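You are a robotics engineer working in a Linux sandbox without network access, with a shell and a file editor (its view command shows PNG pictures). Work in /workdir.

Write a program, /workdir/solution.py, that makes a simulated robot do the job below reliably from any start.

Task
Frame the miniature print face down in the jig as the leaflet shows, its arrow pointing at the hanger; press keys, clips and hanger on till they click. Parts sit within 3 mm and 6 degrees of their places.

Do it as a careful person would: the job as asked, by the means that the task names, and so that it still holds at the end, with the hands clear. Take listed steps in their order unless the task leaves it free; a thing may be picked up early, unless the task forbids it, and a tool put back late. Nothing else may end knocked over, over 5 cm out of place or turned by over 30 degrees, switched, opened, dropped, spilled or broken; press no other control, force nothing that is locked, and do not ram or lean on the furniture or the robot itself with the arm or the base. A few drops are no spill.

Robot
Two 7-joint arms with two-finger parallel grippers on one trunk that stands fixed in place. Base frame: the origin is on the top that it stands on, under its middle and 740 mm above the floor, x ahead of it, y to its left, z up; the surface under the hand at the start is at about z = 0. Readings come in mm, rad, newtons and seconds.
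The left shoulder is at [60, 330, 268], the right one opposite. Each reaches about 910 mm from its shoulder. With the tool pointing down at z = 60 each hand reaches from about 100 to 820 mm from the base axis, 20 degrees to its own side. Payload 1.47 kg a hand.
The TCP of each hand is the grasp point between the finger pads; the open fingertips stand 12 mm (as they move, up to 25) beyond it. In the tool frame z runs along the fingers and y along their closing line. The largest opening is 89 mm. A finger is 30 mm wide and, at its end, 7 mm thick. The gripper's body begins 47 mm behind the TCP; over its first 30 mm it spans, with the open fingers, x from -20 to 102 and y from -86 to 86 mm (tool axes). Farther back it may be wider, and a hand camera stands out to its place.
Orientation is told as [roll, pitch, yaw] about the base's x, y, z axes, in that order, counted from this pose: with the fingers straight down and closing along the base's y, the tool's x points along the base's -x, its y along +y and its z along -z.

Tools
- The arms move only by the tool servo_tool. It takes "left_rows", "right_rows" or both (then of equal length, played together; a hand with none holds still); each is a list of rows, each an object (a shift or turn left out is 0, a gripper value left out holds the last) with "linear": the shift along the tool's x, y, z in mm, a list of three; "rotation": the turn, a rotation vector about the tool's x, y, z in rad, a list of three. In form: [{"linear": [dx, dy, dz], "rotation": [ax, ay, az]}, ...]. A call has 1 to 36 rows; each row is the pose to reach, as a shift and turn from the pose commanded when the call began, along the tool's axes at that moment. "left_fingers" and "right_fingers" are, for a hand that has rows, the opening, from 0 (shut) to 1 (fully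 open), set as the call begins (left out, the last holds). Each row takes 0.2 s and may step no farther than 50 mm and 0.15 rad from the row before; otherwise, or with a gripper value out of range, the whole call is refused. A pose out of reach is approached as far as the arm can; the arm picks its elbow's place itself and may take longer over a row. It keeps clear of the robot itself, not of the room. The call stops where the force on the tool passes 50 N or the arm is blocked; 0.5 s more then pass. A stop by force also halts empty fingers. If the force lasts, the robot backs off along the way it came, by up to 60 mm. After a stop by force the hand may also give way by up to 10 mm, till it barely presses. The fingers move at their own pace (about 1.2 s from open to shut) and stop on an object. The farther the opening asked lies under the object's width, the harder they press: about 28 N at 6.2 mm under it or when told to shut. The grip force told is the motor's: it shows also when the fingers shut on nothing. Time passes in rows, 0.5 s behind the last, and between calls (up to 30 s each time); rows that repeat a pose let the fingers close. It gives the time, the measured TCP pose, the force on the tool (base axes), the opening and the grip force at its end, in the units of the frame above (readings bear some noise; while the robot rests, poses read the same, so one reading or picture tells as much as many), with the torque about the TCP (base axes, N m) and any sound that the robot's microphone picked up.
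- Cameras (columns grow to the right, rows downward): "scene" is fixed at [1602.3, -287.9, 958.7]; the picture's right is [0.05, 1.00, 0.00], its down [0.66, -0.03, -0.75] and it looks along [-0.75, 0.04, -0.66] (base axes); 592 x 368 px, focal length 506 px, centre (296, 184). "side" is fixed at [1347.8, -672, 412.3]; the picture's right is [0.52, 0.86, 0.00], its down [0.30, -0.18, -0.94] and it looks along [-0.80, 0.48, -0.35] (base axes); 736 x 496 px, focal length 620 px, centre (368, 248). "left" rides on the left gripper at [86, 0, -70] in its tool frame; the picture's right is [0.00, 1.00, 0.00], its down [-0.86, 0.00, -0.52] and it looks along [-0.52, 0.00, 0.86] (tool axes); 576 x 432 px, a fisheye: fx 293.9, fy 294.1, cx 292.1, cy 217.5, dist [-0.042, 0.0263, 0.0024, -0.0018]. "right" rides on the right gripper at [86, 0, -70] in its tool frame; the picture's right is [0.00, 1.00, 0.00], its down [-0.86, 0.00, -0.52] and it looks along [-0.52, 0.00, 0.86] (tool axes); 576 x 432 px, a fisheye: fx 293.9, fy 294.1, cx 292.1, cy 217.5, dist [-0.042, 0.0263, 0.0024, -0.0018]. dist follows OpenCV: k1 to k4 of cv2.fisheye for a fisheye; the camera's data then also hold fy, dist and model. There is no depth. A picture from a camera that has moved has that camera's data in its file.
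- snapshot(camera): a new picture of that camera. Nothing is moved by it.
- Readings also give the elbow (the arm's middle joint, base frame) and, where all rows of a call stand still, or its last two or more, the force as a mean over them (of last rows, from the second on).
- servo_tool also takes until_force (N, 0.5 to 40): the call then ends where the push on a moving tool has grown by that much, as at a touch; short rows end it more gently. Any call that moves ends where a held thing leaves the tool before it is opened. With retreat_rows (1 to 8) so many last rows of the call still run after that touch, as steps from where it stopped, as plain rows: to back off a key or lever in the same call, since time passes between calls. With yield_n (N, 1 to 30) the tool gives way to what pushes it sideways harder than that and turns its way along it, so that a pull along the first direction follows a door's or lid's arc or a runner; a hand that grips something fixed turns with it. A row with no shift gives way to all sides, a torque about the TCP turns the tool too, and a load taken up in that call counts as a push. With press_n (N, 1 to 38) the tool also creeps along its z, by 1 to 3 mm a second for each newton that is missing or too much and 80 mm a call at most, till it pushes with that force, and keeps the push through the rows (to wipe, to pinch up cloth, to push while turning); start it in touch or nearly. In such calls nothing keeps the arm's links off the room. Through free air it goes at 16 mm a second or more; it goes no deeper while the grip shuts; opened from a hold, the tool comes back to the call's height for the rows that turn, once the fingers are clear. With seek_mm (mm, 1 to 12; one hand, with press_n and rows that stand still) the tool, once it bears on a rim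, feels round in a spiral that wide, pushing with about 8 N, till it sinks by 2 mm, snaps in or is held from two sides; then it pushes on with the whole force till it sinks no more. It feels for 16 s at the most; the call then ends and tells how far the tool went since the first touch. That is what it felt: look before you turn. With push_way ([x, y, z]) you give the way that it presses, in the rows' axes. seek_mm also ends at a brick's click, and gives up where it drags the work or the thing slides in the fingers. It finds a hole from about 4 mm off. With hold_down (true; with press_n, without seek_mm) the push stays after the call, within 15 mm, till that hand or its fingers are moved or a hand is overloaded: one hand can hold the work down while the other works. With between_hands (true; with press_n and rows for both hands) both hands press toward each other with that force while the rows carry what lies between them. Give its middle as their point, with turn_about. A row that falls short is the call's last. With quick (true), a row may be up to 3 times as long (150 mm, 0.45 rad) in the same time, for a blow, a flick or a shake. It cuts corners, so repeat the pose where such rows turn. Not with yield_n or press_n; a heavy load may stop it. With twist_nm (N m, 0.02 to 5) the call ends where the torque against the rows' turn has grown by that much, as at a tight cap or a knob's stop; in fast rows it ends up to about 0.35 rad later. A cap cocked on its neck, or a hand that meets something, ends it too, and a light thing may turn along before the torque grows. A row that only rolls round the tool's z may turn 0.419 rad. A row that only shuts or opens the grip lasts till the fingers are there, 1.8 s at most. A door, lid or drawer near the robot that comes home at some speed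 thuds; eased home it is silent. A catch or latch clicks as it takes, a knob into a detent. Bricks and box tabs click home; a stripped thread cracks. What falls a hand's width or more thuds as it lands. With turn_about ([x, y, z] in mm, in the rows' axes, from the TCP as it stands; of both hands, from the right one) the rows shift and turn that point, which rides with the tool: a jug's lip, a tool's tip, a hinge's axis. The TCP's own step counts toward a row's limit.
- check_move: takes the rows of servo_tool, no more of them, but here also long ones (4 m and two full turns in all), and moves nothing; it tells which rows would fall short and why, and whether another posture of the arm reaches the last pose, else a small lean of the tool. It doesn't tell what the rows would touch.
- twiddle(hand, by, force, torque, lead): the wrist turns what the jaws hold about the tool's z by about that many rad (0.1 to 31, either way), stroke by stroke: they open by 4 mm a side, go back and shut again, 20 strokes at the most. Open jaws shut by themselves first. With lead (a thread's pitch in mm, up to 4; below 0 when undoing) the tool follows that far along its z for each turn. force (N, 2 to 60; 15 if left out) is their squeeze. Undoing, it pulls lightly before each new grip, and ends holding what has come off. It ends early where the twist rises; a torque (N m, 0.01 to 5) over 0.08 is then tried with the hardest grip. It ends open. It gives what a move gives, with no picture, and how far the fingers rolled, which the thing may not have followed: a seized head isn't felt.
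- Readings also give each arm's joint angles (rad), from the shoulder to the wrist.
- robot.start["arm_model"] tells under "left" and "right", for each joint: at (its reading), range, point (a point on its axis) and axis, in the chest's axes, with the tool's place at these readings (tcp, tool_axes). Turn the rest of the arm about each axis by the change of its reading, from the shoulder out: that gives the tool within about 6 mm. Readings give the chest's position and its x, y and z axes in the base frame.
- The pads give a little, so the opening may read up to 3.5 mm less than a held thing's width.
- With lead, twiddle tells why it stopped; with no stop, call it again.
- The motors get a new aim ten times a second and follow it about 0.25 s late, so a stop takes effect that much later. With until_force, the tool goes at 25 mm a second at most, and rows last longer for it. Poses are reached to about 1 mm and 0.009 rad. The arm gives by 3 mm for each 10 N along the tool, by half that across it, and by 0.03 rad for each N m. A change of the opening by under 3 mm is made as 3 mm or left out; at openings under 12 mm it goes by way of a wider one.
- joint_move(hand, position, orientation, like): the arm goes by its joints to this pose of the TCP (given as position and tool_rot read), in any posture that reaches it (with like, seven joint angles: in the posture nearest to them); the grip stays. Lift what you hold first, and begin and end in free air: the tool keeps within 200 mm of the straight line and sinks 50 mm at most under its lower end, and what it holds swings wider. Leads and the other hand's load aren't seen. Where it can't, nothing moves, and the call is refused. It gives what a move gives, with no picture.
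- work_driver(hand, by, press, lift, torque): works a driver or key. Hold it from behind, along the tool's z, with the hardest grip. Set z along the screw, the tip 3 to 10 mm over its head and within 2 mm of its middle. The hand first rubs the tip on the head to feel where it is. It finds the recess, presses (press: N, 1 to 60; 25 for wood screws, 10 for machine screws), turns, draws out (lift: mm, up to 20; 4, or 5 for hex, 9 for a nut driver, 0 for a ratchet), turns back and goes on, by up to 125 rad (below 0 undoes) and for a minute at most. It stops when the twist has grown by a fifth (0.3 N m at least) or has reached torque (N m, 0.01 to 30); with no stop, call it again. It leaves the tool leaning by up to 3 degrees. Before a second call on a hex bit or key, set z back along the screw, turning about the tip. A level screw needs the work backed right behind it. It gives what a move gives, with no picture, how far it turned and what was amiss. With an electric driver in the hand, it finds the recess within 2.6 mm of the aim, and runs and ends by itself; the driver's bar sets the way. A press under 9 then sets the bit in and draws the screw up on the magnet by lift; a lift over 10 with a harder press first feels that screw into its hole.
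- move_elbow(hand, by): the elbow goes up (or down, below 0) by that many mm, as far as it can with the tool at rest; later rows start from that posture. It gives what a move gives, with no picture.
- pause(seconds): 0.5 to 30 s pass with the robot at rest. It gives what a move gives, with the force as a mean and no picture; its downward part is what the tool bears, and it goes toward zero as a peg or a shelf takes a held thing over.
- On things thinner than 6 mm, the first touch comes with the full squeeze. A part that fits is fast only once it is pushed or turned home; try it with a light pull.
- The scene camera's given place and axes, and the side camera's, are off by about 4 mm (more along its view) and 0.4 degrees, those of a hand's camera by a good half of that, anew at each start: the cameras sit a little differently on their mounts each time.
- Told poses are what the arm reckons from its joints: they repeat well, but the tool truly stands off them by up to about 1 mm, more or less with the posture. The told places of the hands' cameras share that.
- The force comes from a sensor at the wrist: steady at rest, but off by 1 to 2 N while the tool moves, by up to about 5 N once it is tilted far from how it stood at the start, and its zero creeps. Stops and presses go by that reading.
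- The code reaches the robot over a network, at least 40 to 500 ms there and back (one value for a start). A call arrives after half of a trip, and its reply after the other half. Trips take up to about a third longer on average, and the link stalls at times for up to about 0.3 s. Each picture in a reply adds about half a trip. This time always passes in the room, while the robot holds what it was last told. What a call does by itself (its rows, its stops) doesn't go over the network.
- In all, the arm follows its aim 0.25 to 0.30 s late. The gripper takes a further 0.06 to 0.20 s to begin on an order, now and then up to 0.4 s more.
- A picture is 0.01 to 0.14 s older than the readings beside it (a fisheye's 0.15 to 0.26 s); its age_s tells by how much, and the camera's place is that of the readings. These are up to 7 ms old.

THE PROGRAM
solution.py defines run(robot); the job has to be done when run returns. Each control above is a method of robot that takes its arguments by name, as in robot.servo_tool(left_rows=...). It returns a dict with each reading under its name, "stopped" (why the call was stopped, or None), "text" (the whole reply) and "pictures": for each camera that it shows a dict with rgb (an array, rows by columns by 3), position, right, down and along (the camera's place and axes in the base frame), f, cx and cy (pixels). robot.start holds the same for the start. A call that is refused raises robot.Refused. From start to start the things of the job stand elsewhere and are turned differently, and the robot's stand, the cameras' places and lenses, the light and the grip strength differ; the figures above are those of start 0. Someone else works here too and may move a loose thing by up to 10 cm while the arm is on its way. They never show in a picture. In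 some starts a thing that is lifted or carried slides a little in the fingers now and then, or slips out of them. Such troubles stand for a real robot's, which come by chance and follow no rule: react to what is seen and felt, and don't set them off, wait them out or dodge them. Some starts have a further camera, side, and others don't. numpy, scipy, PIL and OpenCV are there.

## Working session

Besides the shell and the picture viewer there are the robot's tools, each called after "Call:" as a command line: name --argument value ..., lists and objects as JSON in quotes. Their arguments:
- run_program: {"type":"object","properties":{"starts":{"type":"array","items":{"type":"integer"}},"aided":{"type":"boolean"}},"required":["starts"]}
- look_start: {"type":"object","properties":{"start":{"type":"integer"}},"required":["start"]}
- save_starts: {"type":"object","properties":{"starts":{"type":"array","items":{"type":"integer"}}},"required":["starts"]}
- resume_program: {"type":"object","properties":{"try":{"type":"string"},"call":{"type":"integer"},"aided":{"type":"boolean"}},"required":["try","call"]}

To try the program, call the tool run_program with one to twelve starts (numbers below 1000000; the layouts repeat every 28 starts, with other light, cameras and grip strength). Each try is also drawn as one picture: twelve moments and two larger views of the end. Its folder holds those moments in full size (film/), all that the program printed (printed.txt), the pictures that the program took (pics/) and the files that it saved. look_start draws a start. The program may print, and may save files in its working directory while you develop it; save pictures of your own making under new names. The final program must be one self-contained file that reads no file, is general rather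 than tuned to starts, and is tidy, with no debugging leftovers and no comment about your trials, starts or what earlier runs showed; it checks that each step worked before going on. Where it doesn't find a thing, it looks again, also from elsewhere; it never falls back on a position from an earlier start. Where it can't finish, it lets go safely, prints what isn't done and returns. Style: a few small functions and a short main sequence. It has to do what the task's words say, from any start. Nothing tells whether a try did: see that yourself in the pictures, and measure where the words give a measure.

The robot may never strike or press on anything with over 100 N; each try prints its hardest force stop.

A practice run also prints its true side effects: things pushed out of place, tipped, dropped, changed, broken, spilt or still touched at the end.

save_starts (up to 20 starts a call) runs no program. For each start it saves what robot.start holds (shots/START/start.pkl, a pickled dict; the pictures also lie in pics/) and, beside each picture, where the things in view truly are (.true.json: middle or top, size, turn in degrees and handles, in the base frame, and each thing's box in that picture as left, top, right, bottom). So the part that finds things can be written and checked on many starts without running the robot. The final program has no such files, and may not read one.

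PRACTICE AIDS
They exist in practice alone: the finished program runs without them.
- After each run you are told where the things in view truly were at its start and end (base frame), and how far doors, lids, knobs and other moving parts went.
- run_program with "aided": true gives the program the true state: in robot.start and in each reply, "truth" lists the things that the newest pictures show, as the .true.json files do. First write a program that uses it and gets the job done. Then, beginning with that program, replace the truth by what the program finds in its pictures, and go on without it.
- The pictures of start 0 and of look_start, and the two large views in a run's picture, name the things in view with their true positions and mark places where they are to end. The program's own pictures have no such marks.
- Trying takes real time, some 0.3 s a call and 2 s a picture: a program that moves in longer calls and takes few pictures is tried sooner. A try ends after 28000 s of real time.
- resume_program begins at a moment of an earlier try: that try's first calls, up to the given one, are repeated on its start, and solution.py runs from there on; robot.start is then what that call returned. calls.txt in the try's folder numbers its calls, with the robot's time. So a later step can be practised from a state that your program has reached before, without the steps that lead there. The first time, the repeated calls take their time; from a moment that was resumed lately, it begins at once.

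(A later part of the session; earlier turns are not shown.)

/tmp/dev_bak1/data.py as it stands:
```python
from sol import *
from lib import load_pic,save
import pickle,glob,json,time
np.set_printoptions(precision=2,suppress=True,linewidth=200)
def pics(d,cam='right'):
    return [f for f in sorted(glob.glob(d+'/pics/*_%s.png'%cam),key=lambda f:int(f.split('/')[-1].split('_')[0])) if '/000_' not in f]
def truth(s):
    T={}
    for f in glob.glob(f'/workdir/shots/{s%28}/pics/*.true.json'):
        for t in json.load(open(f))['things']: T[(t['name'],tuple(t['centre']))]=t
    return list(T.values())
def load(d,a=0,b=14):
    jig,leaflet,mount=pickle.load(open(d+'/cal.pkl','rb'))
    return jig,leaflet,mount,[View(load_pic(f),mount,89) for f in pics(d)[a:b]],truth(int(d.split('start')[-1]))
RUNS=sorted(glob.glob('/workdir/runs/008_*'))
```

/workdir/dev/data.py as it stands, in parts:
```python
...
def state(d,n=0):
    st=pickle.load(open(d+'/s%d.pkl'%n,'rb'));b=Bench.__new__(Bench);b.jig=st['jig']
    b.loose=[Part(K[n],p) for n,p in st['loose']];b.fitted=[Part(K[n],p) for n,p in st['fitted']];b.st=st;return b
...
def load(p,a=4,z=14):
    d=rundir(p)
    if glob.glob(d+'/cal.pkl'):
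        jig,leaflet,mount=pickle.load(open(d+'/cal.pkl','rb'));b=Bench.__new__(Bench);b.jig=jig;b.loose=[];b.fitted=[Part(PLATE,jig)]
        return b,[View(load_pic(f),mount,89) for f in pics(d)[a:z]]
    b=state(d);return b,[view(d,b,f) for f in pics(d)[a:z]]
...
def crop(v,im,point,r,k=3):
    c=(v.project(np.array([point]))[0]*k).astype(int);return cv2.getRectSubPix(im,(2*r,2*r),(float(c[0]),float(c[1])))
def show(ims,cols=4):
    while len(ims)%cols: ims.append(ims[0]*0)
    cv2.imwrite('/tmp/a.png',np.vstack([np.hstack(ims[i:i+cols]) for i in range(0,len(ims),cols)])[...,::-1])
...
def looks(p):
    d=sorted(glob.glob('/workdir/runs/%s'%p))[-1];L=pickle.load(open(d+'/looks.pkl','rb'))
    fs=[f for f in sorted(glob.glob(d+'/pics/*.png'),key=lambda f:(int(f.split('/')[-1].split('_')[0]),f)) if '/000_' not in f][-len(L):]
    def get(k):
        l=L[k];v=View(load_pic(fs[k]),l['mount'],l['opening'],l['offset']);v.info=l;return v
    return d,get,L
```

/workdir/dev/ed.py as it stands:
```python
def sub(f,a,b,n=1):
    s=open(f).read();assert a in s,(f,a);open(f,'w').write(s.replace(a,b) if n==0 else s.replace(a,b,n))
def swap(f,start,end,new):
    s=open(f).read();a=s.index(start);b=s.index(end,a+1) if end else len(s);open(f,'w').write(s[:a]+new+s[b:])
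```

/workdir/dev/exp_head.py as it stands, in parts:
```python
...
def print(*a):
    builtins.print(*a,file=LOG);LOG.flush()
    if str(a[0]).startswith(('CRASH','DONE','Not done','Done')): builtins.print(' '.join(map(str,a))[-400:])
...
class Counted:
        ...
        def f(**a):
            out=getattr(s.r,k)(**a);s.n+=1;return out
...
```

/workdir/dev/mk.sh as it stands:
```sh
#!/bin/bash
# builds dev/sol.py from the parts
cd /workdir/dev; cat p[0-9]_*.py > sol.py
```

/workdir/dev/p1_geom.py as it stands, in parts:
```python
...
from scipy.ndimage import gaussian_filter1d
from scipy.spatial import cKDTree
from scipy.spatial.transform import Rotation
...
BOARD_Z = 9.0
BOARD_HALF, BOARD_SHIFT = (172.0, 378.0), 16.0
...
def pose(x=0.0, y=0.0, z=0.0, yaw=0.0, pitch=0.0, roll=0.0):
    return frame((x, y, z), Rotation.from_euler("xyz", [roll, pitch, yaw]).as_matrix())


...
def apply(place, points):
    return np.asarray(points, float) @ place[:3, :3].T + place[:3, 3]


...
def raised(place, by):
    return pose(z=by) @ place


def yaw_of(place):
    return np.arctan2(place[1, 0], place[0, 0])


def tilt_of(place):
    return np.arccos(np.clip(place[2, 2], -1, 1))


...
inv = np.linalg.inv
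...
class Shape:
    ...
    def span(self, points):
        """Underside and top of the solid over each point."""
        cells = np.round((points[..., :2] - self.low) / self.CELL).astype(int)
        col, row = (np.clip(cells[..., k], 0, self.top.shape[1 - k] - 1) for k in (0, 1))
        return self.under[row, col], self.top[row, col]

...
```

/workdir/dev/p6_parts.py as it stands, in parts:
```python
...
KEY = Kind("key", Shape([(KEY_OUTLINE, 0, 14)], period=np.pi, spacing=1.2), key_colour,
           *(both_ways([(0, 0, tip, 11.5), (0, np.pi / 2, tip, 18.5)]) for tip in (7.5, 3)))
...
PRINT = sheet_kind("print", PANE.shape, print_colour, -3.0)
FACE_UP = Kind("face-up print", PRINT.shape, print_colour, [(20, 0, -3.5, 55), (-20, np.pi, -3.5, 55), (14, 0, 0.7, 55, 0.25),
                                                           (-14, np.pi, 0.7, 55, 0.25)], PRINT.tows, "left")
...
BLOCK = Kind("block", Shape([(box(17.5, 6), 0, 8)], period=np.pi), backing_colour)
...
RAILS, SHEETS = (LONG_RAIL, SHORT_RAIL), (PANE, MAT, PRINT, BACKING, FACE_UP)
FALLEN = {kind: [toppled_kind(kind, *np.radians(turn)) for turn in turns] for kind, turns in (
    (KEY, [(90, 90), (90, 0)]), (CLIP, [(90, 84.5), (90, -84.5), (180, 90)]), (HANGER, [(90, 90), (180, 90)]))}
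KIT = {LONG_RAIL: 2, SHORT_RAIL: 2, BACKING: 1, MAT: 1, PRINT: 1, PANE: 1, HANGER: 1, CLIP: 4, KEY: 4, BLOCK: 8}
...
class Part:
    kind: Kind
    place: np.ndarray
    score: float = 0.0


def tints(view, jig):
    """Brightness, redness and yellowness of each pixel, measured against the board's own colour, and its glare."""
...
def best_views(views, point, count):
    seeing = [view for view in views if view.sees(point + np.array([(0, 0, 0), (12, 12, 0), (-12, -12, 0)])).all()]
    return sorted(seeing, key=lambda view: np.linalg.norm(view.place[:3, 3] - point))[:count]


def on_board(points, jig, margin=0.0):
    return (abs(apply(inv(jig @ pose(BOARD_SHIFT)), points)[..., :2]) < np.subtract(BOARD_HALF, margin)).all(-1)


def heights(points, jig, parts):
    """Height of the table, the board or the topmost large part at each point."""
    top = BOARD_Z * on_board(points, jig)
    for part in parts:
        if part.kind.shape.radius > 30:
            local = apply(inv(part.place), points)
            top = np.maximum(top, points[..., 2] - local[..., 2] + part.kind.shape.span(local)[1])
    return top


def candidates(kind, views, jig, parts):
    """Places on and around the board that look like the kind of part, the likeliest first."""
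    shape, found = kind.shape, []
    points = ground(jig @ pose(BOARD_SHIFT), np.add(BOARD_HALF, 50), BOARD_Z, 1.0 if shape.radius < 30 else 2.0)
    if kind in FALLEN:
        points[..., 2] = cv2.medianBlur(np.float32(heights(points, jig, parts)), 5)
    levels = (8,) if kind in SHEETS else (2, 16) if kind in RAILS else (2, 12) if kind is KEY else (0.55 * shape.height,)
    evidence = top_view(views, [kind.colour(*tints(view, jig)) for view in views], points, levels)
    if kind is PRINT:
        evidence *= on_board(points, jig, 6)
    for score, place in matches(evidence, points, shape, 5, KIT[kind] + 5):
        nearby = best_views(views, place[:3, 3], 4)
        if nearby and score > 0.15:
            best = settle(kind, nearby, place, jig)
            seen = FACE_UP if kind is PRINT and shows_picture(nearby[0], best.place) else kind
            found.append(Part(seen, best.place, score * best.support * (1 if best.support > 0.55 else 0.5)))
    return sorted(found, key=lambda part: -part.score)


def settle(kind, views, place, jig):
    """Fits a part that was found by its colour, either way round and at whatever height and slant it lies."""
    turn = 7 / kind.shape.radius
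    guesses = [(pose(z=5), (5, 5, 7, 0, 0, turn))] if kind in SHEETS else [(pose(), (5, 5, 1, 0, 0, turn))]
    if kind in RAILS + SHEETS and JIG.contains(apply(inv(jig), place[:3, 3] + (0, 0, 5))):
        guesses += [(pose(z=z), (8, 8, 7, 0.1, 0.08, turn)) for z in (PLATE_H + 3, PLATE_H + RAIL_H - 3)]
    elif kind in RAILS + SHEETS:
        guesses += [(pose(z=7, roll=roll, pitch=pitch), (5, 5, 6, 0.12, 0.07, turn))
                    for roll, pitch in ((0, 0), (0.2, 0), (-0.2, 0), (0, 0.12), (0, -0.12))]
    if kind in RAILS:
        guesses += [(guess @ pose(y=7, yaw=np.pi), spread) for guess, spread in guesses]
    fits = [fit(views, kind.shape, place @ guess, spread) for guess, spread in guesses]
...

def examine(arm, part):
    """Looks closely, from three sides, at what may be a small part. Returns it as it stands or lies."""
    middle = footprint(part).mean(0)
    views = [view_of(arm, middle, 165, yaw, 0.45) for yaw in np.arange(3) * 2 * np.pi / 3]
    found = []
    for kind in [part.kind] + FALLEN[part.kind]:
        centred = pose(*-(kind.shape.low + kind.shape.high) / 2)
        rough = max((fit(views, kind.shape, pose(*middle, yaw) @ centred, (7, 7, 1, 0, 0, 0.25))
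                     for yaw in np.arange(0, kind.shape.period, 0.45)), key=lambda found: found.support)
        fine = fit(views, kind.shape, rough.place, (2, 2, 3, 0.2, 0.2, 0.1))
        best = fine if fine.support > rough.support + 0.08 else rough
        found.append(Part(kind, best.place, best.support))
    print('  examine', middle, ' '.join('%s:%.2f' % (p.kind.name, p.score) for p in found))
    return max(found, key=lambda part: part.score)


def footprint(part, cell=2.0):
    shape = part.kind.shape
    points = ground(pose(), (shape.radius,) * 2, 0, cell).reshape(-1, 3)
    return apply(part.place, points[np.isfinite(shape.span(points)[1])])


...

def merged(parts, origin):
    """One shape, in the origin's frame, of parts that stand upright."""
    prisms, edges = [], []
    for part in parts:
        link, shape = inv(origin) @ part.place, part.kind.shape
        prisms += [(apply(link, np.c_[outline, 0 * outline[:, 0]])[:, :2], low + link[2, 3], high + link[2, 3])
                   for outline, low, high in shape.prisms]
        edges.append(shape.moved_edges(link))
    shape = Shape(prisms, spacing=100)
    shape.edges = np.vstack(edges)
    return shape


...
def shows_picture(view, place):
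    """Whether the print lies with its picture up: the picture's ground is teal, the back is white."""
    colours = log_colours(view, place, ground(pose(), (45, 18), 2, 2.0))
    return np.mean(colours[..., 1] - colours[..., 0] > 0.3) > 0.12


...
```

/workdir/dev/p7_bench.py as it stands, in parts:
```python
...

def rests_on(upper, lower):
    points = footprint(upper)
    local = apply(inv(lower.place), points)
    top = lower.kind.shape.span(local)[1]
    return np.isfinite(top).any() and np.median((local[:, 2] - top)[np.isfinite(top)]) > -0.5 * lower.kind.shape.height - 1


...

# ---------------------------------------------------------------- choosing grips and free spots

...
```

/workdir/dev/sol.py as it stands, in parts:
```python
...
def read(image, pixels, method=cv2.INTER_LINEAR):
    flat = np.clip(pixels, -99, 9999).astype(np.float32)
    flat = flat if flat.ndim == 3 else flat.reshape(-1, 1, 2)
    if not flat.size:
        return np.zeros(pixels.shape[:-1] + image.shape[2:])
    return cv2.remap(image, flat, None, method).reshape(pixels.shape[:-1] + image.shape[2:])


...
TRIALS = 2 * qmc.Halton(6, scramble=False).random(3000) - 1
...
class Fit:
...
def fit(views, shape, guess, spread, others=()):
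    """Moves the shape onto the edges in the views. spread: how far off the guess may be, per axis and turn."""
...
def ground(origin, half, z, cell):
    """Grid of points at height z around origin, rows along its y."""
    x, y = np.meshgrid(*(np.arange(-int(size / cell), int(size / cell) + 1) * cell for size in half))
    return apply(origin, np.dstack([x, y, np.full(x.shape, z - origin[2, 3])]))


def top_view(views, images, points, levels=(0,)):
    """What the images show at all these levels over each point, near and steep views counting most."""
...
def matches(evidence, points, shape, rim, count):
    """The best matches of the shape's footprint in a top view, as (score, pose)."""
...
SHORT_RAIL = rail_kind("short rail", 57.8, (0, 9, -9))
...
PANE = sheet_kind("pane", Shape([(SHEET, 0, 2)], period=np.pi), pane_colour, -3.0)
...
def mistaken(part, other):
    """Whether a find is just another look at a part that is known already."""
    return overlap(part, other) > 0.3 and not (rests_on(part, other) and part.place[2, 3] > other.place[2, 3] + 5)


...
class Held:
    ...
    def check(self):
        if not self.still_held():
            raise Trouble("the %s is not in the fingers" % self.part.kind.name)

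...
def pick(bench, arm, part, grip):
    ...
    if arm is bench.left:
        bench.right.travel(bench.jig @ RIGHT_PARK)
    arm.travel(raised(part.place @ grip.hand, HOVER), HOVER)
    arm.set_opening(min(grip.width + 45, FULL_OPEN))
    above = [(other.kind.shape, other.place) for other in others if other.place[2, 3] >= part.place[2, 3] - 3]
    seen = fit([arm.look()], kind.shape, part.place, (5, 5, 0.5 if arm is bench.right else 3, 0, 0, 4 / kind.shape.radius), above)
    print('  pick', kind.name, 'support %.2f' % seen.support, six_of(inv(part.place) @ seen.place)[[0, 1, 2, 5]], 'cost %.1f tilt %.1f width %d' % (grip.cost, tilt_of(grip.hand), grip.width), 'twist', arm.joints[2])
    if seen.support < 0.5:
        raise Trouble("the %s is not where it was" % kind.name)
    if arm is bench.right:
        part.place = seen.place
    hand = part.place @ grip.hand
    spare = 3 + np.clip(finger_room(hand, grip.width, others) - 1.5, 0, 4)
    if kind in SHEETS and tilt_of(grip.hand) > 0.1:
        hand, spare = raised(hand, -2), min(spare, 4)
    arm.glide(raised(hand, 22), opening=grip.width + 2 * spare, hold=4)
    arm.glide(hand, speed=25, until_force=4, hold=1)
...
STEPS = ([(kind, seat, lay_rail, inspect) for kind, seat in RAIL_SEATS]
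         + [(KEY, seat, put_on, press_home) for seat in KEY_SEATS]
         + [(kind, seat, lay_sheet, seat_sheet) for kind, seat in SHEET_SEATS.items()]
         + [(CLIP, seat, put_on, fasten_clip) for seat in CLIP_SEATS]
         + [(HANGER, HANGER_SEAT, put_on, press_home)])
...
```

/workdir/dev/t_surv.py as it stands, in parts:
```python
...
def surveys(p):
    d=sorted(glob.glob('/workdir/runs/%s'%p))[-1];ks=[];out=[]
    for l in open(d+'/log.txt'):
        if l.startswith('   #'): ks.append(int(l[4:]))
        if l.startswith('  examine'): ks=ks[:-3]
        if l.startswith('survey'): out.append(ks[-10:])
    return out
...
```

```bash
cd /workdir/runs; for d in 024_* 027_* 028_*; do echo "$d lifts $(grep -c '^  grip' $d/log.txt) slid $(grep -c SLID $d/log.txt) | $(grep -E '^(TROUBLE|FAULT)' $d/log.txt | sed -e 's/TROUBLE the //; s/ is not in the fingers/:OUT/; s/ is not where it was/:MOVED/; s/TROUBLE dropped/d/; s/FAULT.*/F/; s/ [0-9]*$//' | tr '\n' ';' | cut -c1-330)"; done; cat 028_start4/printed.txt | tail -30
```

```text
024_start0 lifts 20 slid 0 | TROUBLE print: no print is in sight and free;TROUBLE clip: no clear way for the right arm;
024_start1 lifts 11 slid 0 | TROUBLE pane: the pane:OUT;TROUBLE pane: the pane:OUT;TROUBLE pane: the pane:OUT;
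024_start10 lifts 18 slid 0 | 
024_start11 lifts 4 slid 0 | TROUBLE short rail: the fingers met something beside the short rail;TROUBLE short rail: the fingers met something beside the short rail;TROUBLE short rail: the fingers met something beside the short rail;
024_start12 lifts 20 slid 1 | TROUBLE backing: the fingers met something beside the backing;TROUBLE clip: the clip:OUT;
024_start14 lifts 21 slid 1 | TROUBLE key: the key:OUT;
024_start3 lifts 22 slid 0 | TROUBLE clip: the clip:OUT;
024_start4 lifts 22 slid 1 | TROUBLE key: the key:MOVED;TROUBLE clip: the right arm was stopped on its way;TROUBLE clip: the clip doesn't go into its place;TROUBLE clip: no clip is in sight and free;TROUBLE clip: no clip is in sight and free;TROUBLE clip: no clip is in sight and free;
024_start5 lifts 22 slid 2 | TROUBLE short rail: the fingers met something beside the short rail;
024_start6 lifts 20 slid 1 | 
024_start8 lifts 20 slid 1 | TROUBLE hanger: no hanger is in sight and free;
024_start9 lifts 19 slid 0 | TROUBLE print: the print is not in the frame;TROUBLE print: no print is in sight and free;TROUBLE print: the backing:OUT;
027_start0 lifts 4 slid 0 | TROUBLE no free spot for the hanger;
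027_start3 lifts 3 slid 1 | TROUBLE no free spot for the key;TROUBLE no free spot for the clip;TROUBLE no free spot for the hanger;
027_start5 lifts 3 slid 0 | TROUBLE no free spot for the key;TROUBLE no free spot for the clip;TROUBLE no free spot for the hanger;
027_start6 lifts 3 slid 0 | TROUBLE no free spot for the key;TROUBLE no free spot for the clip;
028_start1 lifts 24 slid 0 | F;d;short rail:MOVED;F;d;F;d;F;F;F;d;
028_start11 lifts 9 slid 0 | F;d;backing:OUT;TROUBLE no free spot for the backing;TROUBLE no free spot for the backing;TROUBLE no free spot for the backing;TROUBLE no free spot for the backing;
028_start13 lifts 14 slid 1 | F;d;F;d;key didn't click;key doesn't go into its place;key doesn't go into its place;key doesn't go into its place;key doesn't go into its place;
028_start2 lifts 19 slid 1 | F;d;short rail:OUT;F;d;backing:OUT;TROUBLE no free spot for the backing;TROUBLE no free spot for the backing;TROUBLE no free spot for the backing;TROUBLE no free spot for the backing;TROUBLE no free spot for the backing;
028_start4 lifts 25 slid 0 | short rail:OUT;short rail:OUT;short rail:OUT;F;d;F;d;right arm was stopped on its way;TROUBLE no pane can be got at;backing:OUT;TROUBLE no free spot for the backing;TROUBLE no free spot for the backing;TROUBLE no free spot for the backing;TROUBLE no free spot for the backing;
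028_start7 lifts 4 slid 0 | F;d;TROUBLE no clear way for the right arm;TROUBLE no clear way for the right arm;TROUBLE no clear way for the right arm;TROUBLE no clear way for the right arm;TROUBLE no clear way for the right arm;
028_start8 lifts 15 slid 0 | F;d;F;F;F;d;backing can't be got at;TROUBLE no clear way for the right arm;backing can't be got at;TROUBLE no backing is in sight and free;backing can't be got at;
028_start9 lifts 8 slid 4 | F;d;rail doesn't go into the jig;rail doesn't go into the jig;rail doesn't go into the jig;rail doesn't go into the jig;rail doesn't go into the jig;
Not done no free spot for the backing
lution.py", line 1720, in run
    try: let_go(b)
         ~~~~~~^^^
  File "solution.py", line 1600, in let_go
    put_down(bench, arm.held)
    ~~~~~~~~^^^^^^^^^^^^^^^^^
  File "solution.py", line 1233, in put_down
    spot = spot_for(bench, held)
  File "solution.py", line 1124, in spot_for
    raise Trouble("no free spot for the %s" % kind.name)
<run_path>.Trouble: no free spot for the backing

DONE 8
```

```bash
cd /workdir/runs; for d in 028_start11 028_start2 028_start4 028_start1 024_start3 024_start12 024_start14; do echo == $d; grep -v '^   #' $d/log.txt | grep -B4 -A1 -E 'TROUBLE.*not in the fingers' | cut -c1-160; done; grep -h -A1 'pick backing' 024_*/log.txt 028_*/log.txt | grep -c grip
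```

```text
== 028_start11
  rail 0.8330654 [ 0.21 -0.25 -0.02 -0.    0.   -0.  ]
survey backing:0.64 mat:0.73 pane:0.44 hanger:0.62 clip:0.54 clip:0.50 clip:0.48 clip:0.43 key:0.55 key:0.52 key:0.48 key:0.47 block:0.70 block:0.60
  pick backing support 0.88 [-0.69  0.31 -0.3   0.  ] cost 0.0 tilt 0.0 width 55 twist 0.009
  grip 54.9 24.2 [-0.02  0.31 -0.04] twist 0.031
TROUBLE the backing is not in the fingers 230
  rail 0.8950977 [ 0.06 -0.1   0.02  0.    0.   -0.  ]
== 028_start2
  refused 2 [ 0.82  0.97 -1.46  1.72  1.41  0.56 -0.55] [ 1.09 -0.02  0.    2.03 -0.94  1.33  1.95]
  put down [106. 240.] 0.49740035712139274
  pick short rail support 0.91 [ 0.6  -0.12  0.24  0.  ] cost 0.0 tilt 0.0 width 30 twist -0.014
  grip 29.9 26.7 [-0.09  0.07  0.56] twist -0.009
TROUBLE the short rail is not in the fingers 238
  rail 0.8937484 [-0.3  -0.44  0.21  0.   -0.    0.  ]
--
  examine [ 520.13 -382.63    9.  ] key:0.28 fallen key:0.29 fallen key:0.29
survey backing:0.76 mat:0.76 face-up :0.48 pane:0.51 hanger:0.69 clip:0.60 clip:0.59 clip:0.54 clip:0.52 block:0.74 block:0.71
  pick backing support 0.89 [-0.06 -0.31 -0.32 -0.  ] cost 0.0 tilt 0.0 width 55 twist 0.154
  grip 54.8 27.6 [ 0.03 -0.62  0.62] twist 0.145
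TROUBLE the backing is not in the fingers 729
  examine [ 568.27 -394.37    9.  ] key:0.29 fallen key:0.27 fallen key:0.29
== 028_start4
  result long rail 0.99/280 [ 0.35 -0.4   0.42 -0.14  0.12  0.07]
STEP 2 short rail call 99
  pick short rail support 0.89 [-0.43 -0.3   0.11  0.  ] cost 0.0 tilt 0.0 width 30 twist -0.489
  grip 30.0 21.6 [-0.17  0.16  0.09] twist -0.543
TROUBLE the short rail is not in the fingers 107
  rail 0.9582973 [-0.72 -0.39  0.04  0.    0.    0.  ]
--
STEP 3 short rail call 168
  pick short rail support 0.95 [-0.84 -0.52  0.22 -0.  ] cost 2.2 tilt 0.7 width 30 twist -1.131
  grip 30.0 21.8 [-0.2  -0.23  0.44] twist -1.052
  held  0.92 [ 0.07 -0.09  0.34  0.01  0.12  0.04] 0.92 [ 0.05 -0.09  0.28  0.01  0.31  0.03]
TROUBLE the short rail is not in the fingers 181
  rail 0.92209065 [-0.6  -0.45  0.22  0.    0.   -0.  ]
--
  held  0.93 [ 0.12 -0.05  0.21  0.01  0.07  0.08] 0.92 [ 0.09 -0.04  0.11  0.04  0.35  0.07]
  put down [  31. -195.] 0.3451135594464674
  pick short rail support 0.91 [ 0.21  0.55  0.14 -0.  ] cost 0.0 tilt 0.0 width 30 twist -0.906
  grip 30.0 21.6 [-0.41 -0.37  0.36] twist -0.848
TROUBLE the short rail is not in the fingers 242
  rail 0.9134335 [-0.44 -0.2   0.22  0.    0.   -0.  ]
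--
  put down [106. 300.] -0.33219139218907756
survey backing:0.75 mat:0.75 face-up :0.41 hanger:0.65 clip:0.53 clip:0.49 clip:0.49 clip:0.47 block:0.68 block:0.67 block:0.62 block:0.49
  pick backing support 0.91 [-0.82  0.07 -0.43  0.  ] cost 0.0 tilt 0.0 width 55 twist 0.084
  grip 54.8 22.2 [ 0.13 -0.03  0.53] twist 0.038
TROUBLE the backing is not in the fingers 1025
survey backing:0.78 mat:0.72 face-up :0.52 hanger:0.75 clip:0.55 clip:0.53 clip:0.51 clip:0.50 block:0.66 block:0.62 block:0.58 block:0.42
== 028_start1
== 024_start3
  result clip 0.83/146 [ 0.28 -0.02 -0.01 -0.08  0.24 -0.83]
STEP 14 clip call 523
  pick clip support 0.96 [ 0.41  0.58  0.04 -0.02] cost 0.0 tilt 0.0 width 12 twist 0.213
  grip 6.1 0.1 [ 0.62 -0.04  0.06] twist 0.206
TROUBLE clip: the clip is not in the fingers 530
survey hange:0.63 clip:0.55 clip:0.55 block:0.69 block:0.68 block:0.67 block:0.66 block:0.56 block:0.55 block:0.54 block:0.40
== 024_start12
  probe -0.07094215554617023
STEP 12 clip call 428
  pick clip support 0.80 [ 0.89 -0.5   0.08  0.01] cost 0.0 tilt 0.0 width 12 twist -0.909
  grip 6.1 0.1 [ 0.26  0.02 -0.38] twist -0.866
TROUBLE clip: the clip is not in the fingers 435
  refused it found no way there; nothing moved [ 0.89  0.01  0.29  2.21 -0.15  1.29  2.83] [ 1.08  0.46  0.    1.6  -0.18  1.43  2.72]
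== 024_start14
  result short rail 0.91/196 [-0.71 -0.05 -0.18  0.13  0.53  0.14]
STEP 4 key call 149
  pick key support 0.83 [ 0.28  0.49  0.07 -0.01] cost 0.0 tilt 0.0 width 11 twist 0.005
  grip 5.2 0.0 [-0.32  0.32 -0.06] twist 0.012
TROUBLE key: the key is not in the fingers 156
survey backi:0.58 mat:0.78 pane:0.49 hange:0.62 clip:0.60 clip:0.58 clip:0.56 clip:0.55 key:0.60 key:0.59 key:0.52 key:0.50 block:0.69 block:0.49
38
```

```bash
cd /workdir/runs; sed -n 1,5p 028_start4/calls.txt; sed -n '100,110p;1018,1027p' 028_start4/calls.txt | cut -c1-260; ls 028_start4
```

```text
1 5.0 s joint_move
2 6.2 s servo_tool
3 9.1 s joint_move
4 11.1 s servo_tool
5 11.2 s snapshot
100 161.5 s joint_move
101 162.8 s servo_tool
102 164.3 s servo_tool
103 164.4 s snapshot
104 166.1 s servo_tool
105 167.9 s servo_tool
106 169.7 s servo_tool
107 171.1 s servo_tool
108 171.2 s snapshot
109 172.0 s servo_tool
110 172.8 s servo_tool
1018 1686.0 s joint_move
1019 1687.2 s servo_tool
1020 1688.4 s servo_tool
1021 1688.4 s snapshot
1022 1690.1 s servo_tool
1023 1691.9 s servo_tool
1024 1693.7 s servo_tool
1025 1695.2 s servo_tool
1026 1695.3 s snapshot
1027 1696.2 s servo_tool
calls.txt
film
film.png
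log.txt
looks.pkl
pics
printed.txt
s0.pkl
s1.pkl
s2.pkl
s3.pkl
s4.pkl
s5.pkl
s6.pkl
s7.pkl
s8.pkl
s99.pkl
solution.py
```

```bash
cd /workdir/dev; cp -r /workdir/dev /workdir/bak_028 2>/dev/null; cat > /tmp/e1.py <<'EOF'
from ed import *
sub('p1_geom.py','from scipy.spatial import cKDTree','from scipy.optimize import linprog\nfrom scipy.spatial import cKDTree')
swap('p6_parts.py','def heights(','def examine(','''def heights(points, jig, parts):
    """Height of the table, the board or the topmost part at each point."""
    top = BOARD_Z * on_board(points, jig)
    for part in parts:
        local = apply(inv(part.place), points)
        top = np.maximum(top, points[..., 2] - local[..., 2] + part.kind.shape.span(local)[1])
    return top


def candidates(kind, views, jig, parts):
    """Places that look like the kind of part, the likeliest first. Large parts are sought on the board, then on other parts."""
    colours = [kind.colour(*tints(view, jig)) for view in views]
    points = ground(jig @ pose(BOARD_SHIFT), np.add(BOARD_HALF, 50), BOARD_Z, 1.0 if kind.shape.radius < 30 else 2.0)
    tops = np.float32(heights(points, jig, parts))
    allowed = heights(points, jig, [part for part in parts if part.kind.colour is kind.colour]) <= BOARD_Z
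    levels = (8,) if kind in SHEETS else (2, 16) if kind in RAILS else (2, 12) if kind is KEY else (0.55 * kind.shape.height,)
    over_all = cv2.blur(cv2.dilate(tops, np.ones((13, 13))), (21, 21))
    for surface in [cv2.medianBlur(tops, 5)] if kind in FALLEN else [BOARD_Z] if kind is BLOCK else [BOARD_Z, over_all]:
        points[..., 2], found = surface, []
        evidence = top_view(views, colours, points, levels) * allowed * (on_board(points, jig, 6) | (kind is not PRINT))
        for score, place in matches(evidence, points, kind.shape, 5, KIT[kind] + 5):
            nearby = best_views(views, place[:3, 3], 4)
            if nearby and score > 0.15:
                best = settle(kind, nearby, place, jig, parts)
                seen = FACE_UP if kind is PRINT and shows_picture(nearby[0], best.place) else kind
                found.append(Part(seen, best.place, score * best.support * (1 if best.support > 0.55 else 0.5), best.support))
        yield from sorted(found, key=lambda part: -part.score)


def resting(kind, place, jig, parts):
    """The pose in which a large part at this place comes to rest on what lies under it."""
    level, points = pose(*place[:2, 3], 0, yaw_of(place)), footprint(Part(kind, pose()), 3.0)
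    under = heights(apply(level, points), jig, parts)
    z, along, across = linprog((1, 0, 0), -np.c_[np.ones(len(points)), points[:, :2]], -under, bounds=(None, None)).x
    return raised(level, z) @ pose(pitch=-np.arctan(along), roll=np.arctan(across))


def settle(kind, views, place, jig, parts):
    """Fits a part that was found by its colour, either way round and at whatever height and slant it lies."""
    turn = 7 / kind.shape.radius
    guesses = [(raised(place, 5), (5, 5, 7, 0, 0, turn))] if kind in SHEETS else [(place, (5, 5, 1, 0, 0, turn))]
    if kind in RAILS + SHEETS:
        guesses += [(place @ pose(z=7, roll=roll, pitch=pitch), (5, 5, 6, 0.12, 0.07, turn))
                    for roll, pitch in ((0, 0), (0.2, 0), (-0.2, 0), (0, 0.12), (0, -0.12))]
        lying = [resting(kind, place @ pose(x, y), jig, parts) for x, y in ((0, 0), (9, 0), (-9, 0), (0, 7), (0, -7))]
        guesses += [(guess, (6, 5, 4, 0.1, 0.06, turn)) for guess in lying if guess[2, 3] > BOARD_Z + 1]
    if kind in RAILS:
        guesses += [(guess @ pose(y=7, yaw=np.pi), spread) for guess, spread in guesses]
    fits = [fit(views, kind.shape, guess, spread) for guess, spread in guesses]
    best = max(fits, key=lambda found: found.support - 0.03 * (tilt_of(found.place) > 1e-3))
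    if tilt_of(best.place) > 1e-3:
        best = max(best, fit(views, kind.shape, best.place, (4, 3, 3, 0.08, 0.05, turn / 2)), key=lambda found: found.support)
    for level in (BOARD_Z, BOARD_Z + BLOCK.shape.height):
        if tilt_of(best.place) < 0.025 and abs(best.place[2, 3] - level) < 1.6:
            best.place = pose(*best.place[:2, 3], level, yaw_of(best.place))
    return best


''')
sub('p6_parts.py','    score: float = 0.0\n','    score: float = 0.0\n    support: float = 0.0\n')
EOF
PYTHONPATH=. python3 /tmp/e1.py; sh mk.sh; cat > t.py <<'EOF'
from data import *
from t_surv import surveys
for p,n,step_,name,true in (('028_start9',1,None,'rail',(567,-220,38)),('028_start11',1,None,'rail',(466,-316,48)),('028_start8',2,None,'backing',(495,-169,28)),('028_start4',8,None,'pane',(535,-410,10))):
    d,get,L=looks(p);S_=surveys(p);ks=S_[min(n,len(S_)-1)];vs=[get(k) for k in ks]
    steps=sorted(int(f.split('/s')[-1][:-4]) for f in glob.glob(d+'/s*.pkl'))
    st=[s for s in steps if s<99 and pickle.load(open(d+'/s%d.pkl'%s,'rb'))['call']<L[ks[0]]['call']][-1]
    b=state(d,st);kind=STEPS[st][0];print(p,len(S_),'step',st,kind.name,true)
    same=[q for q in b.loose if q.kind is kind]
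    others=[q for q in b.loose if q.kind is not kind]
    t=time.time()
    for c in candidates(kind,vs,b.jig,others+b.fitted):
        if c.score>.1: print('   %.2f %.2f'%(c.score,c.support),c.place[:3,3],'tilt %.2f'%tilt_of(c.place),'mistaken' if any(mistaken(c,o) for o in others+b.fitted) else '')
    print(time.time()-t)
EOF
python3 t.py
```

```text
028_start9 6 step 2 short rail (567, -220, 38)
   0.64 0.98 [ 696.11 -556.25    9.  ] tilt 0.00 
   0.64 0.98 [ 696.11 -556.25    9.  ] tilt 0.00 
9.362007856369019
028_start11 4 step 3 short rail (466, -316, 48)
   0.25 0.58 [ 474.56 -324.89   36.83] tilt 0.14 
   0.24 0.85 [ 468.1  -311.7    37.99] tilt 0.15 
   0.54 0.84 [ 468.5  -311.77   38.42] tilt 0.15 
9.192171812057495
028_start8 6 step 11 backing (495, -169, 28)
   0.53 0.90 [ 497.49 -170.87   22.05] tilt 0.52 
   0.70 0.90 [ 497.49 -170.87   22.04] tilt 0.52 
   0.27 0.60 [ 514.19 -151.19   22.02] tilt 0.52 
   0.23 0.56 [ 481.67 -189.63   22.49] tilt 0.52 
9.349020719528198
028_start4 16 step 6 key (535, -410, 10)
   0.61 0.95 [ 666.89 -359.57    9.  ] tilt 0.00 
   0.55 0.93 [ 803.98 -502.74    9.  ] tilt 0.00 
   0.31 0.95 [ 666.91 -359.59    9.  ] tilt 0.00 
   0.31 0.92 [ 804.01 -502.76    9.  ] tilt 0.00 
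   0.30 0.95 [ 666.87 -359.56    9.  ] tilt 0.00 
   0.27 0.93 [ 803.93 -502.74    9.  ] tilt 0.00 
1.3968970775604248
```

```bash
cd /workdir/dev; cat > t.py <<'EOF'
from data import *
from t_surv import surveys
p='028_start9';d,get,L=looks(p);ks=surveys(p)[1];vs=[get(k) for k in ks];b=state(d,2)
pt=np.array([567,-220,38.]);ims=[crop(v,cv2.resize(v.rgb.astype(np.uint8),None,fx=2,fy=2),pt,200,2) for v in best_views(vs,pt,3)]
kind=SHORT_RAIL;parts=[q for q in b.loose if q.kind is not kind]+b.fitted;jig=b.jig
colours=[kind.colour(*tints(v,jig)) for v in vs]
points = ground(jig @ pose(BOARD_SHIFT), np.add(BOARD_HALF, 50), BOARD_Z, 2.0)
tops = np.float32(heights(points, jig, parts));allowed = heights(points, jig, [part for part in parts if part.kind.colour is kind.colour]) <= BOARD_Z
points[...,2]=cv2.blur(cv2.dilate(tops, np.ones((13, 13))), (21, 21))
ev=top_view(vs,colours,points,(2,16))*allowed
print(matches(ev,points,kind.shape,5,4)[:3])
c=np.array(ev.shape)//2;e=cv2.resize(ev[c[0]-100:c[0]+100,c[1]-100:c[1]+100],(400,400));ims.append(np.dstack([e*255]*3).astype(np.uint8));show(ims,4)
EOF
python3 t.py
```

```text
[(0.6510763168334961, array([[  -0.74,    0.68,    0.  ,  695.96],
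       [  -0.68,   -0.74,    0.  , -558.19],
       [   0.  ,    0.  ,    1.  ,    9.  ],
       [   0.  ,    0.  ,    0.  ,    1.  ]])), (0.349563866853714, array([[   0.28,   -0.96,    0.  ,  717.15],
       [   0.96,    0.28,    0.  , -531.3 ],
       [   0.  ,    0.  ,    1.  ,    9.  ],
       [   0.  ,    0.  ,    0.  ,    1.  ]])), (0.31249240040779114, array([[   0.99,   -0.11,   -0.  ,  666.27],
       [   0.11,    0.99,    0.  , -576.6 ],
       [   0.  ,   -0.  ,    1.  ,    9.  ],
       [   0.  ,    0.  ,    0.  ,    1.  ]]))]
```

View /tmp/a.png

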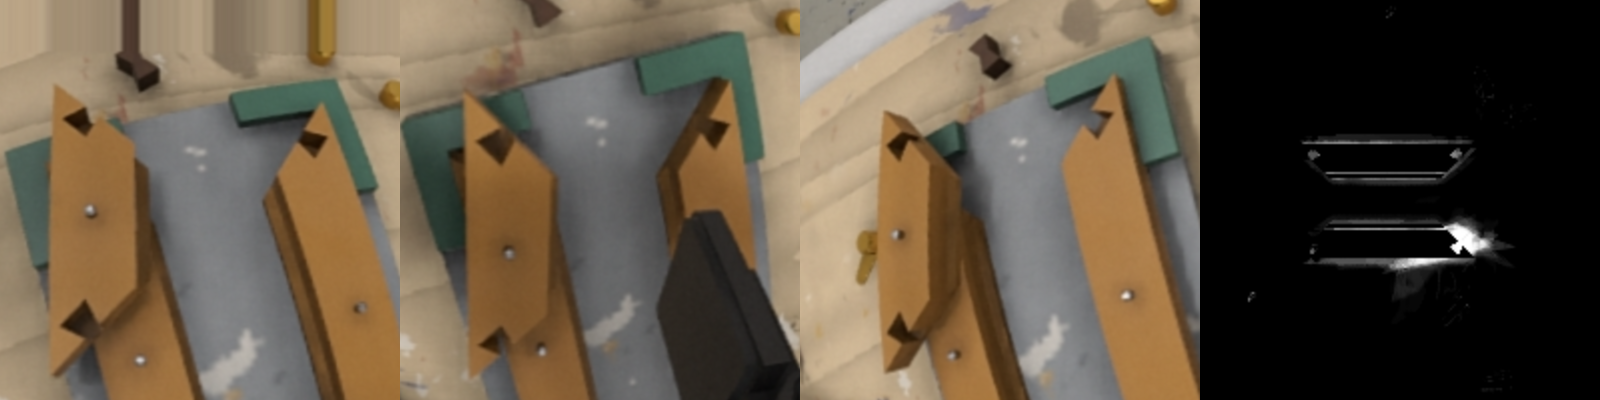

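```bash
cd /workdir/dev; cat > /tmp/e1.py <<'EOF'
from ed import *
swap('p6_parts.py','def candidates(','def examine(','''def colour_finds(kind, views, jig, parts):
    """Places on and around the board that look like the kind of part."""
    points = ground(jig @ pose(BOARD_SHIFT), np.add(BOARD_HALF, 50), BOARD_Z, 1.0 if kind.shape.radius < 30 else 2.0)
    if kind in FALLEN:
        points[..., 2] = cv2.medianBlur(np.float32(heights(points, jig, parts)), 5)
    levels = (8,) if kind in SHEETS else (2, 16) if kind in RAILS else (2, 12) if kind is KEY else (0.55 * kind.shape.height,)
    evidence = top_view(views, [kind.colour(*tints(view, jig)) for view in views], points, levels)
    if kind is PRINT:
        evidence *= on_board(points, jig, 6)
    for score, place in matches(evidence, points, kind.shape, 5, KIT[kind] + 5):
        nearby = best_views(views, place[:3, 3], 4)
        if nearby and score > 0.15:
            best = settle(kind, nearby, place)
            yield Part(kind, best.place, score * best.support * (1 if best.support > 0.55 else 0.5), best.support)


def settle(kind, views, place):
    """Fits a part that was found by its colour, either way round and at whatever height and slant it lies."""
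    turn = 7 / kind.shape.radius
    guesses = [(pose(z=5), (5, 5, 7, 0, 0, turn))] if kind in SHEETS else [(pose(), (5, 5, 1, 0, 0, turn))]
    if kind in RAILS + SHEETS:
        guesses += [(pose(z=7, roll=roll, pitch=pitch), (5, 5, 6, 0.12, 0.07, turn))
                    for roll, pitch in ((0, 0), (0.2, 0), (-0.2, 0), (0, 0.12), (0, -0.12))]
    if kind in RAILS:
        guesses += [(guess @ pose(y=7, yaw=np.pi), spread) for guess, spread in guesses]
    fits = [fit(views, kind.shape, place @ guess, spread) for guess, spread in guesses]
    best = max(fits, key=lambda found: found.support - 0.03 * (tilt_of(found.place) > 1e-3))
    return Fit(levelled(best.place), best.support)


def levelled(place):
    """The pose made exact, if it is about flat on the board or on the blocks that the sheets start on."""
    for level in (BOARD_Z, BOARD_Z + BLOCK.shape.height):
        if tilt_of(place) < 0.025 and abs(place[2, 3] - level) < 1.6:
            return pose(*place[:2, 3], level, yaw_of(place))
    return place


def resting(kind, level, jig, parts):
    """The pose in which a large part, let down at this place, comes to rest on what lies under it."""
    points = footprint(Part(kind, pose()), 3.0)
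    under = heights(apply(level, points), jig, parts)
    z, along, across = linprog((1, 0, 0), -np.c_[np.ones(len(points)), points[:, :2]], -under, bounds=(None, None)).x
    return raised(level, z) @ pose(pitch=-np.arctan(along), roll=np.arctan(across))


def edge_finds(kind, views, last, jig, parts):
    """Poses that a large part may have come to rest in around its last known place, by its edges alone."""
    nearby, spread = best_views(views, pose(*last[:2, 3], 20)[:3, 3], 4), np.array((7, 6, 4, 0.1, 0.06, 7 / kind.shape.radius))
    seeds = [pose(*last[:2, 3], yaw=yaw_of(last)) @ pose(x, y, yaw=turn) for x, y, turn in TRIALS[:140, :3] * (40, 35, 0.5)]
    fits = [fit(nearby, kind.shape, resting(kind, seed, jig, parts), spread) for seed in seeds if nearby]
    for share in (1.0, 0.5):
        fits = [found for found in fits if not any(mistaken(Part(kind, found.place), other) for other in parts)]
        fits = [max(found, fit(nearby, kind.shape, found.place, share * spread), key=lambda found: found.support)
                for found in sorted(fits, key=lambda found: -found.support)[:12]]
    return [Part(kind, levelled(found.place), found.support - 0.45, found.support) for found in fits]


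def candidates(kind, views, jig, parts, last_places=()):
    """Finds for a kind of part, the likeliest first. The slow search is only made if the clear finds aren't enough."""
    finds = sorted(colour_finds(kind, views, jig, parts), key=lambda part: -part.score)
    if kind in RAILS + SHEETS:
        yield from (part for part in finds if part.support > 0.8)
        finds = [part for part in finds if part.support <= 0.8]
        finds += [part for last in last_places for part in edge_finds(kind, views, last, jig, parts)]
    yield from sorted(finds, key=lambda part: -part.score)


''')
s=open('p7_bench.py').read();a=s.index('def rests_on');b=s.index('# ---------------------------------------------------------------- choosing')
blk=s[a:b];open('p7_bench.py','w').write(s[:a]+s[b:])
sub('p6_parts.py','def merged(',blk+'def merged(')
EOF
PYTHONPATH=. python3 /tmp/e1.py; sh mk.sh; cat > t.py <<'EOF'
from data import *
from t_surv import surveys
for p,n,name,true in (('028_start9',1,0,(567,-220,38)),('028_start11',1,0,(466,-316,48)),('028_start8',2,0,(495,-169,28)),('028_start4',11,'pane',(535,-410,10))):
    d,get,L=looks(p);S_=surveys(p)
    if name:
        log=open(d+'/log.txt').read().split('\n');i=[k for k,l in enumerate(log) if 'heard: thud' in l][0];n=sum(l.startswith('survey') for l in log[:i])
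    ks=S_[n];vs=[get(k) for k in ks]
    steps=sorted(int(f.split('/s')[-1][:-4]) for f in glob.glob(d+'/s*.pkl'))
    st=[s for s in steps if s<99 and pickle.load(open(d+'/s%d.pkl'%s,'rb'))['call']<L[ks[0]]['call']][-1]
    b=state(d,st);kind=STEPS[st][0];print(p,len(S_),'step',st,kind.name,true)
    v=get(ks[0]-1);last=v.hand@v.info['in_hand'];print('last',last[:3,3],yaw_of(last))
    others=[q for q in b.loose if q.kind is not kind]
    t=time.time()
    for c in list(candidates(kind,vs,b.jig,others+b.fitted,[last]))[:6]:
        if c.score>.1: print('   %.2f %.2f'%(c.score,c.support),c.place[:3,3],'yaw %.2f tilt %.2f'%(yaw_of(c.place),tilt_of(c.place)),'mistaken' if any(mistaken(c,o) for o in others+b.fitted) else '')
    print(time.time()-t)
EOF
python3 t.py
```

```text
028_start9 6 step 2 short rail (567, -220, 38)
last [ 536.2  -190.23   74.08] -2.607245852202292
   0.64 0.98 [ 696.11 -556.25    9.  ] yaw -2.35 tilt 0.00 
   0.33 0.78 [ 537.56 -191.38   41.84] yaw -2.61 tilt 0.01 
   0.33 0.78 [ 537.57 -191.39   41.85] yaw -2.61 tilt 0.01 
   0.32 0.77 [ 537.58 -191.41   41.87] yaw -2.61 tilt 0.01 
   0.32 0.77 [ 537.59 -191.44   41.89] yaw -2.61 tilt 0.01 
   0.30 0.75 [ 537.68 -191.53   41.9 ] yaw -2.61 tilt 0.00 
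18.162171840667725
028_start11 4 step 3 short rail (466, -316, 48)
last [ 473.56 -301.11   74.02] 1.8037083047327995
   0.43 0.88 [ 468.09 -312.04   38.26] yaw 2.01 tilt 0.14 
   0.41 0.86 [ 468.3  -311.84   38.39] yaw 2.01 tilt 0.15 
   0.41 0.86 [ 468.27 -311.77   38.53] yaw 2.01 tilt 0.15 
   0.40 0.85 [ 468.45 -311.94   38.33] yaw 2.01 tilt 0.15 
   0.40 0.85 [ 468.2  -312.06   38.56] yaw 2.01 tilt 0.13 
   0.36 0.81 [ 468.63 -311.84   37.88] yaw 2.01 tilt 0.17 
16.538185834884644
028_start8 6 step 11 backing (495, -169, 28)
last [ 497.17 -172.36   74.12] -2.300166548694322
   0.45 0.90 [ 497.48 -170.86   22.05] yaw -2.27 tilt 0.52 
   0.45 0.90 [ 497.48 -170.88   22.05] yaw -2.27 tilt 0.52 
   0.45 0.90 [ 497.49 -170.87   22.04] yaw -2.27 tilt 0.52 
   0.45 0.90 [ 497.49 -170.87   22.04] yaw -2.27 tilt 0.52 
   0.45 0.90 [ 497.49 -170.87   22.05] yaw -2.27 tilt 0.52 
   0.34 0.58 [ 496.7  -169.98   21.68] yaw 0.87 tilt 0.26 
13.194943904876709
028_start4 16 step 6 key (535, -410, 10)
last [ 668.84 -355.7    29.04] 1.7667911666289462
   0.61 0.91 [ 803.91 -502.48    9.  ] yaw 2.73 tilt 0.00 
   0.33 0.91 [ 803.94 -502.49    9.  ] yaw 2.73 tilt 0.00 
   0.27 0.91 [ 803.88 -502.44    9.  ] yaw 2.73 tilt 0.00 
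   0.16 0.54 [ 651.66 -360.66    9.  ] yaw 1.78 tilt 0.00 
1.1163506507873535
```

```bash
cd /workdir/dev; cat > t.py <<'EOF'
from data import *
from t_surv import surveys
from multiprocessing import Pool
def job(a):
    p,ks=a;d,get,L=looks(p);vs=[get(k) for k in ks]
    steps=sorted(int(f.split('/s')[-1][:-4]) for f in glob.glob(d+'/s*.pkl'))
    st=[s for s in steps if s<99 and pickle.load(open(d+'/s%d.pkl'%s,'rb'))['call']<L[ks[0]]['call']];st=st[-1] if st else 0
    b=state(d,st);others=[q for q in b.loose if q.kind is not PANE]+b.fitted
    return '%s %d step %d '%(p,ks[0],st)+' | '.join('%.2f %.2f %s'%(c.score,c.support,c.place[:3,3].round()) for c in [c for c in candidates(PANE,vs,b.jig,others) if not any(mistaken(c,o) for o in others)][:3])
J=[('028_start4',ks) for ks in surveys('028_start4')[5:13]]+[(p,surveys(p)[0]) for p in('028_start1','028_start2','028_start7','028_start9','024_start3','024_start5')]+[('028_start1',surveys('028_start1')[-1]),('028_start8',surveys('028_start8')[-1]),('024_start1',surveys('024_start1')[-1])]
with Pool(2) as P: print('\n'.join(P.map(job,J)))
EOF
python3 t.py
```

```text
028_start4 96 step 5 0.23 0.61 [ 535. -410.    9.] | 0.10 0.61 [ 378. -388.   22.] | 0.05 0.44 [ 492. -435.    9.]
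028_start4 111 step 5 0.21 0.59 [ 535. -410.    9.] | 0.04 0.39 [ 493. -435.    9.] | 0.03 0.38 [ 568. -391.    9.]
028_start4 134 step 6 0.23 0.61 [ 535. -410.    9.] | 0.09 0.58 [ 374. -386.   19.] | 0.05 0.44 [ 492. -435.    9.]
028_start4 149 step 6 0.20 0.60 [ 535. -410.    9.] | 0.04 0.41 [ 492. -435.    9.] | 0.03 0.33 [425. 150.   7.]
028_start4 177 step 8 0.21 0.58 [ 535. -410.    9.] | 0.04 0.39 [ 492. -435.    9.] | 0.04 0.46 [ 785. -175.   19.]
028_start4 189 step 8 0.23 0.61 [ 535. -410.    9.] | 0.10 0.61 [ 378. -388.   22.] | 0.05 0.44 [ 493. -435.    9.]
028_start4 201 step 8 0.21 0.60 [ 535. -410.    9.] | 0.09 0.59 [ 383. -374.   19.] | 0.09 0.58 [ 532. -444.   11.]
028_start4 213 step 8 0.11 0.55 [ 535. -410.    9.] | 0.06 0.53 [ 531. -446.   12.] | 0.04 0.38 [ 487. -439.    9.]
028_start1 4 step 0 0.45 0.66 [ 579. -423.   17.] | 0.08 0.40 [ 603. -399.   17.] | 0.06 0.44 [436. 161.  23.]
028_start2 4 step 0 0.55 0.81 [ 580. -425.   17.] | 0.13 0.60 [410. 195.  24.] | 0.10 0.49 [ 604. -402.   17.]
028_start7 4 step 0 0.54 0.79 [ 546. -459.   17.] | 0.15 0.56 [406. 130.  21.] | 0.09 0.46 [ 569. -436.   17.]
028_start9 4 step 0 0.50 0.75 [ 579. -425.   17.] | 0.11 0.57 [ 417. -411.    9.] | 0.10 0.47 [ 600. -405.   17.]
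024_start3 4 step 0 0.53 0.80 [ 581. -424.   17.] | 0.10 0.48 [ 602. -403.   17.] | 0.07 0.47 [ 547. -458.   17.]
024_start5 4 step 0 0.48 0.74 [ 581. -425.   17.] | 0.11 0.58 [409. 195.  24.] | 0.08 0.40 [ 606. -400.   17.]
028_start1 194 step 16 0.04 0.42 [554.  30.   8.] | 0.03 0.39 [503. 104.  20.] | 0.03 0.38 [521.  60.  11.]
028_start8 179 step 11 0.05 0.44 [429. 163.  22.] | 0.05 0.52 [407. 194.  22.] | 0.04 0.48 [ 712. -125.    8.]
024_start1 66 step 7 0.53 0.78 [ 573. -417.   17.] | 0.10 0.59 [548.  27.  12.] | 0.07 0.39 [ 603. -390.   17.]
```

```bash
cd /workdir/runs; grep -v '^   #' 028_start4/log.txt | grep -E 'survey|TROUBLE|FAULT|put down|STEP' | cut -c1-100 | head -32; grep -iE 'pushed|moved|side eff|pane' 028_start4/printed.txt | head
```

```text
survey long rai:0.70 long rai:0.67 short ra:0.65 short ra:0.63 backing:0.61 mat:0.71 face-up :0.33 p
STEP 0 long rail call 45
STEP 1 long rail call 73
STEP 2 short rail call 99
TROUBLE the short rail is not in the fingers 107
survey short ra:0.67 short ra:0.62 backing:0.63 mat:0.76 face-up :0.31 pane:0.50 hanger:0.37 clip:0.
STEP 3 short rail call 168
TROUBLE the short rail is not in the fingers 181
survey short ra:0.71 backing:0.64 mat:0.74 face-up :0.30 pane:0.52 hanger:0.72 clip:0.54 clip:0.53 c
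  put down [  31. -195.] 0.3451135594464674
TROUBLE the short rail is not in the fingers 242
survey short ra:0.63 backing:0.62 mat:0.73 face-up :0.36 pane:0.51 hanger:0.72 clip:0.58 clip:0.56 c
FAULT transit short rail [ -13. -115.   65.]
TROUBLE dropped 292
survey short ra:0.50 backing:0.60 mat:0.73 face-up :0.34 hanger:0.62 clip:0.53 clip:0.51 clip:0.49 c
STEP 4 key call 360
STEP 5 key call 390
FAULT topple key [145.  18.  34.]
TROUBLE dropped 404
survey backing:0.58 mat:0.73 face-up :0.34 hanger:0.66 clip:0.56 clip:0.54 clip:0.51 clip:0.51 key:0
survey backing:0.62 mat:0.75 face-up :0.31 hanger:0.63 clip:0.58 clip:0.54 clip:0.49 clip:0.34 key:0
STEP 6 key call 548
TROUBLE the right arm was stopped on its way 561
survey backing:0.64 mat:0.74 face-up :0.33 hanger:0.72 clip:0.54 clip:0.49 clip:0.47 clip:0.46 key:0
survey backing:0.65 mat:0.74 face-up :0.36 hanger:0.73 clip:0.57 clip:0.56 clip:0.52 clip:0.50 key:0
STEP 7 key call 696
  put down [ -74. -165.] 10.412796731455622
STEP 8 pane call 746
  put down [ 31. 285.] -0.1299894594873514
survey backing:0.69 mat:0.75 face-up :0.35 hanger:0.65 clip:0.51 clip:0.49 clip:0.45 clip:0.32 block
  put down [  91. -165.] -0.5614949319015388
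survey backing:0.66 mat:0.74 face-up :0.51 hanger:0.69 clip:0.54 clip:0.54 clip:0.53 clip:0.52 block
```

```bash
cd /workdir/dev; cat > t.py <<'EOF'
from data import *
from t_surv import surveys
p='028_start4';d,get,L=looks(p);S_=surveys(p);pt=np.array([550,-410,10.]);ims=[]
for n in(1,2,3,4):
    v=best_views([get(k) for k in S_[n]],pt,1)[0];ims.append(crop(v,cv2.resize(v.rgb.astype(np.uint8),None,fx=1.5,fy=1.5),pt,190,1.5))
show(ims,4)
EOF
python3 t.py
```

```text
(no output)
```

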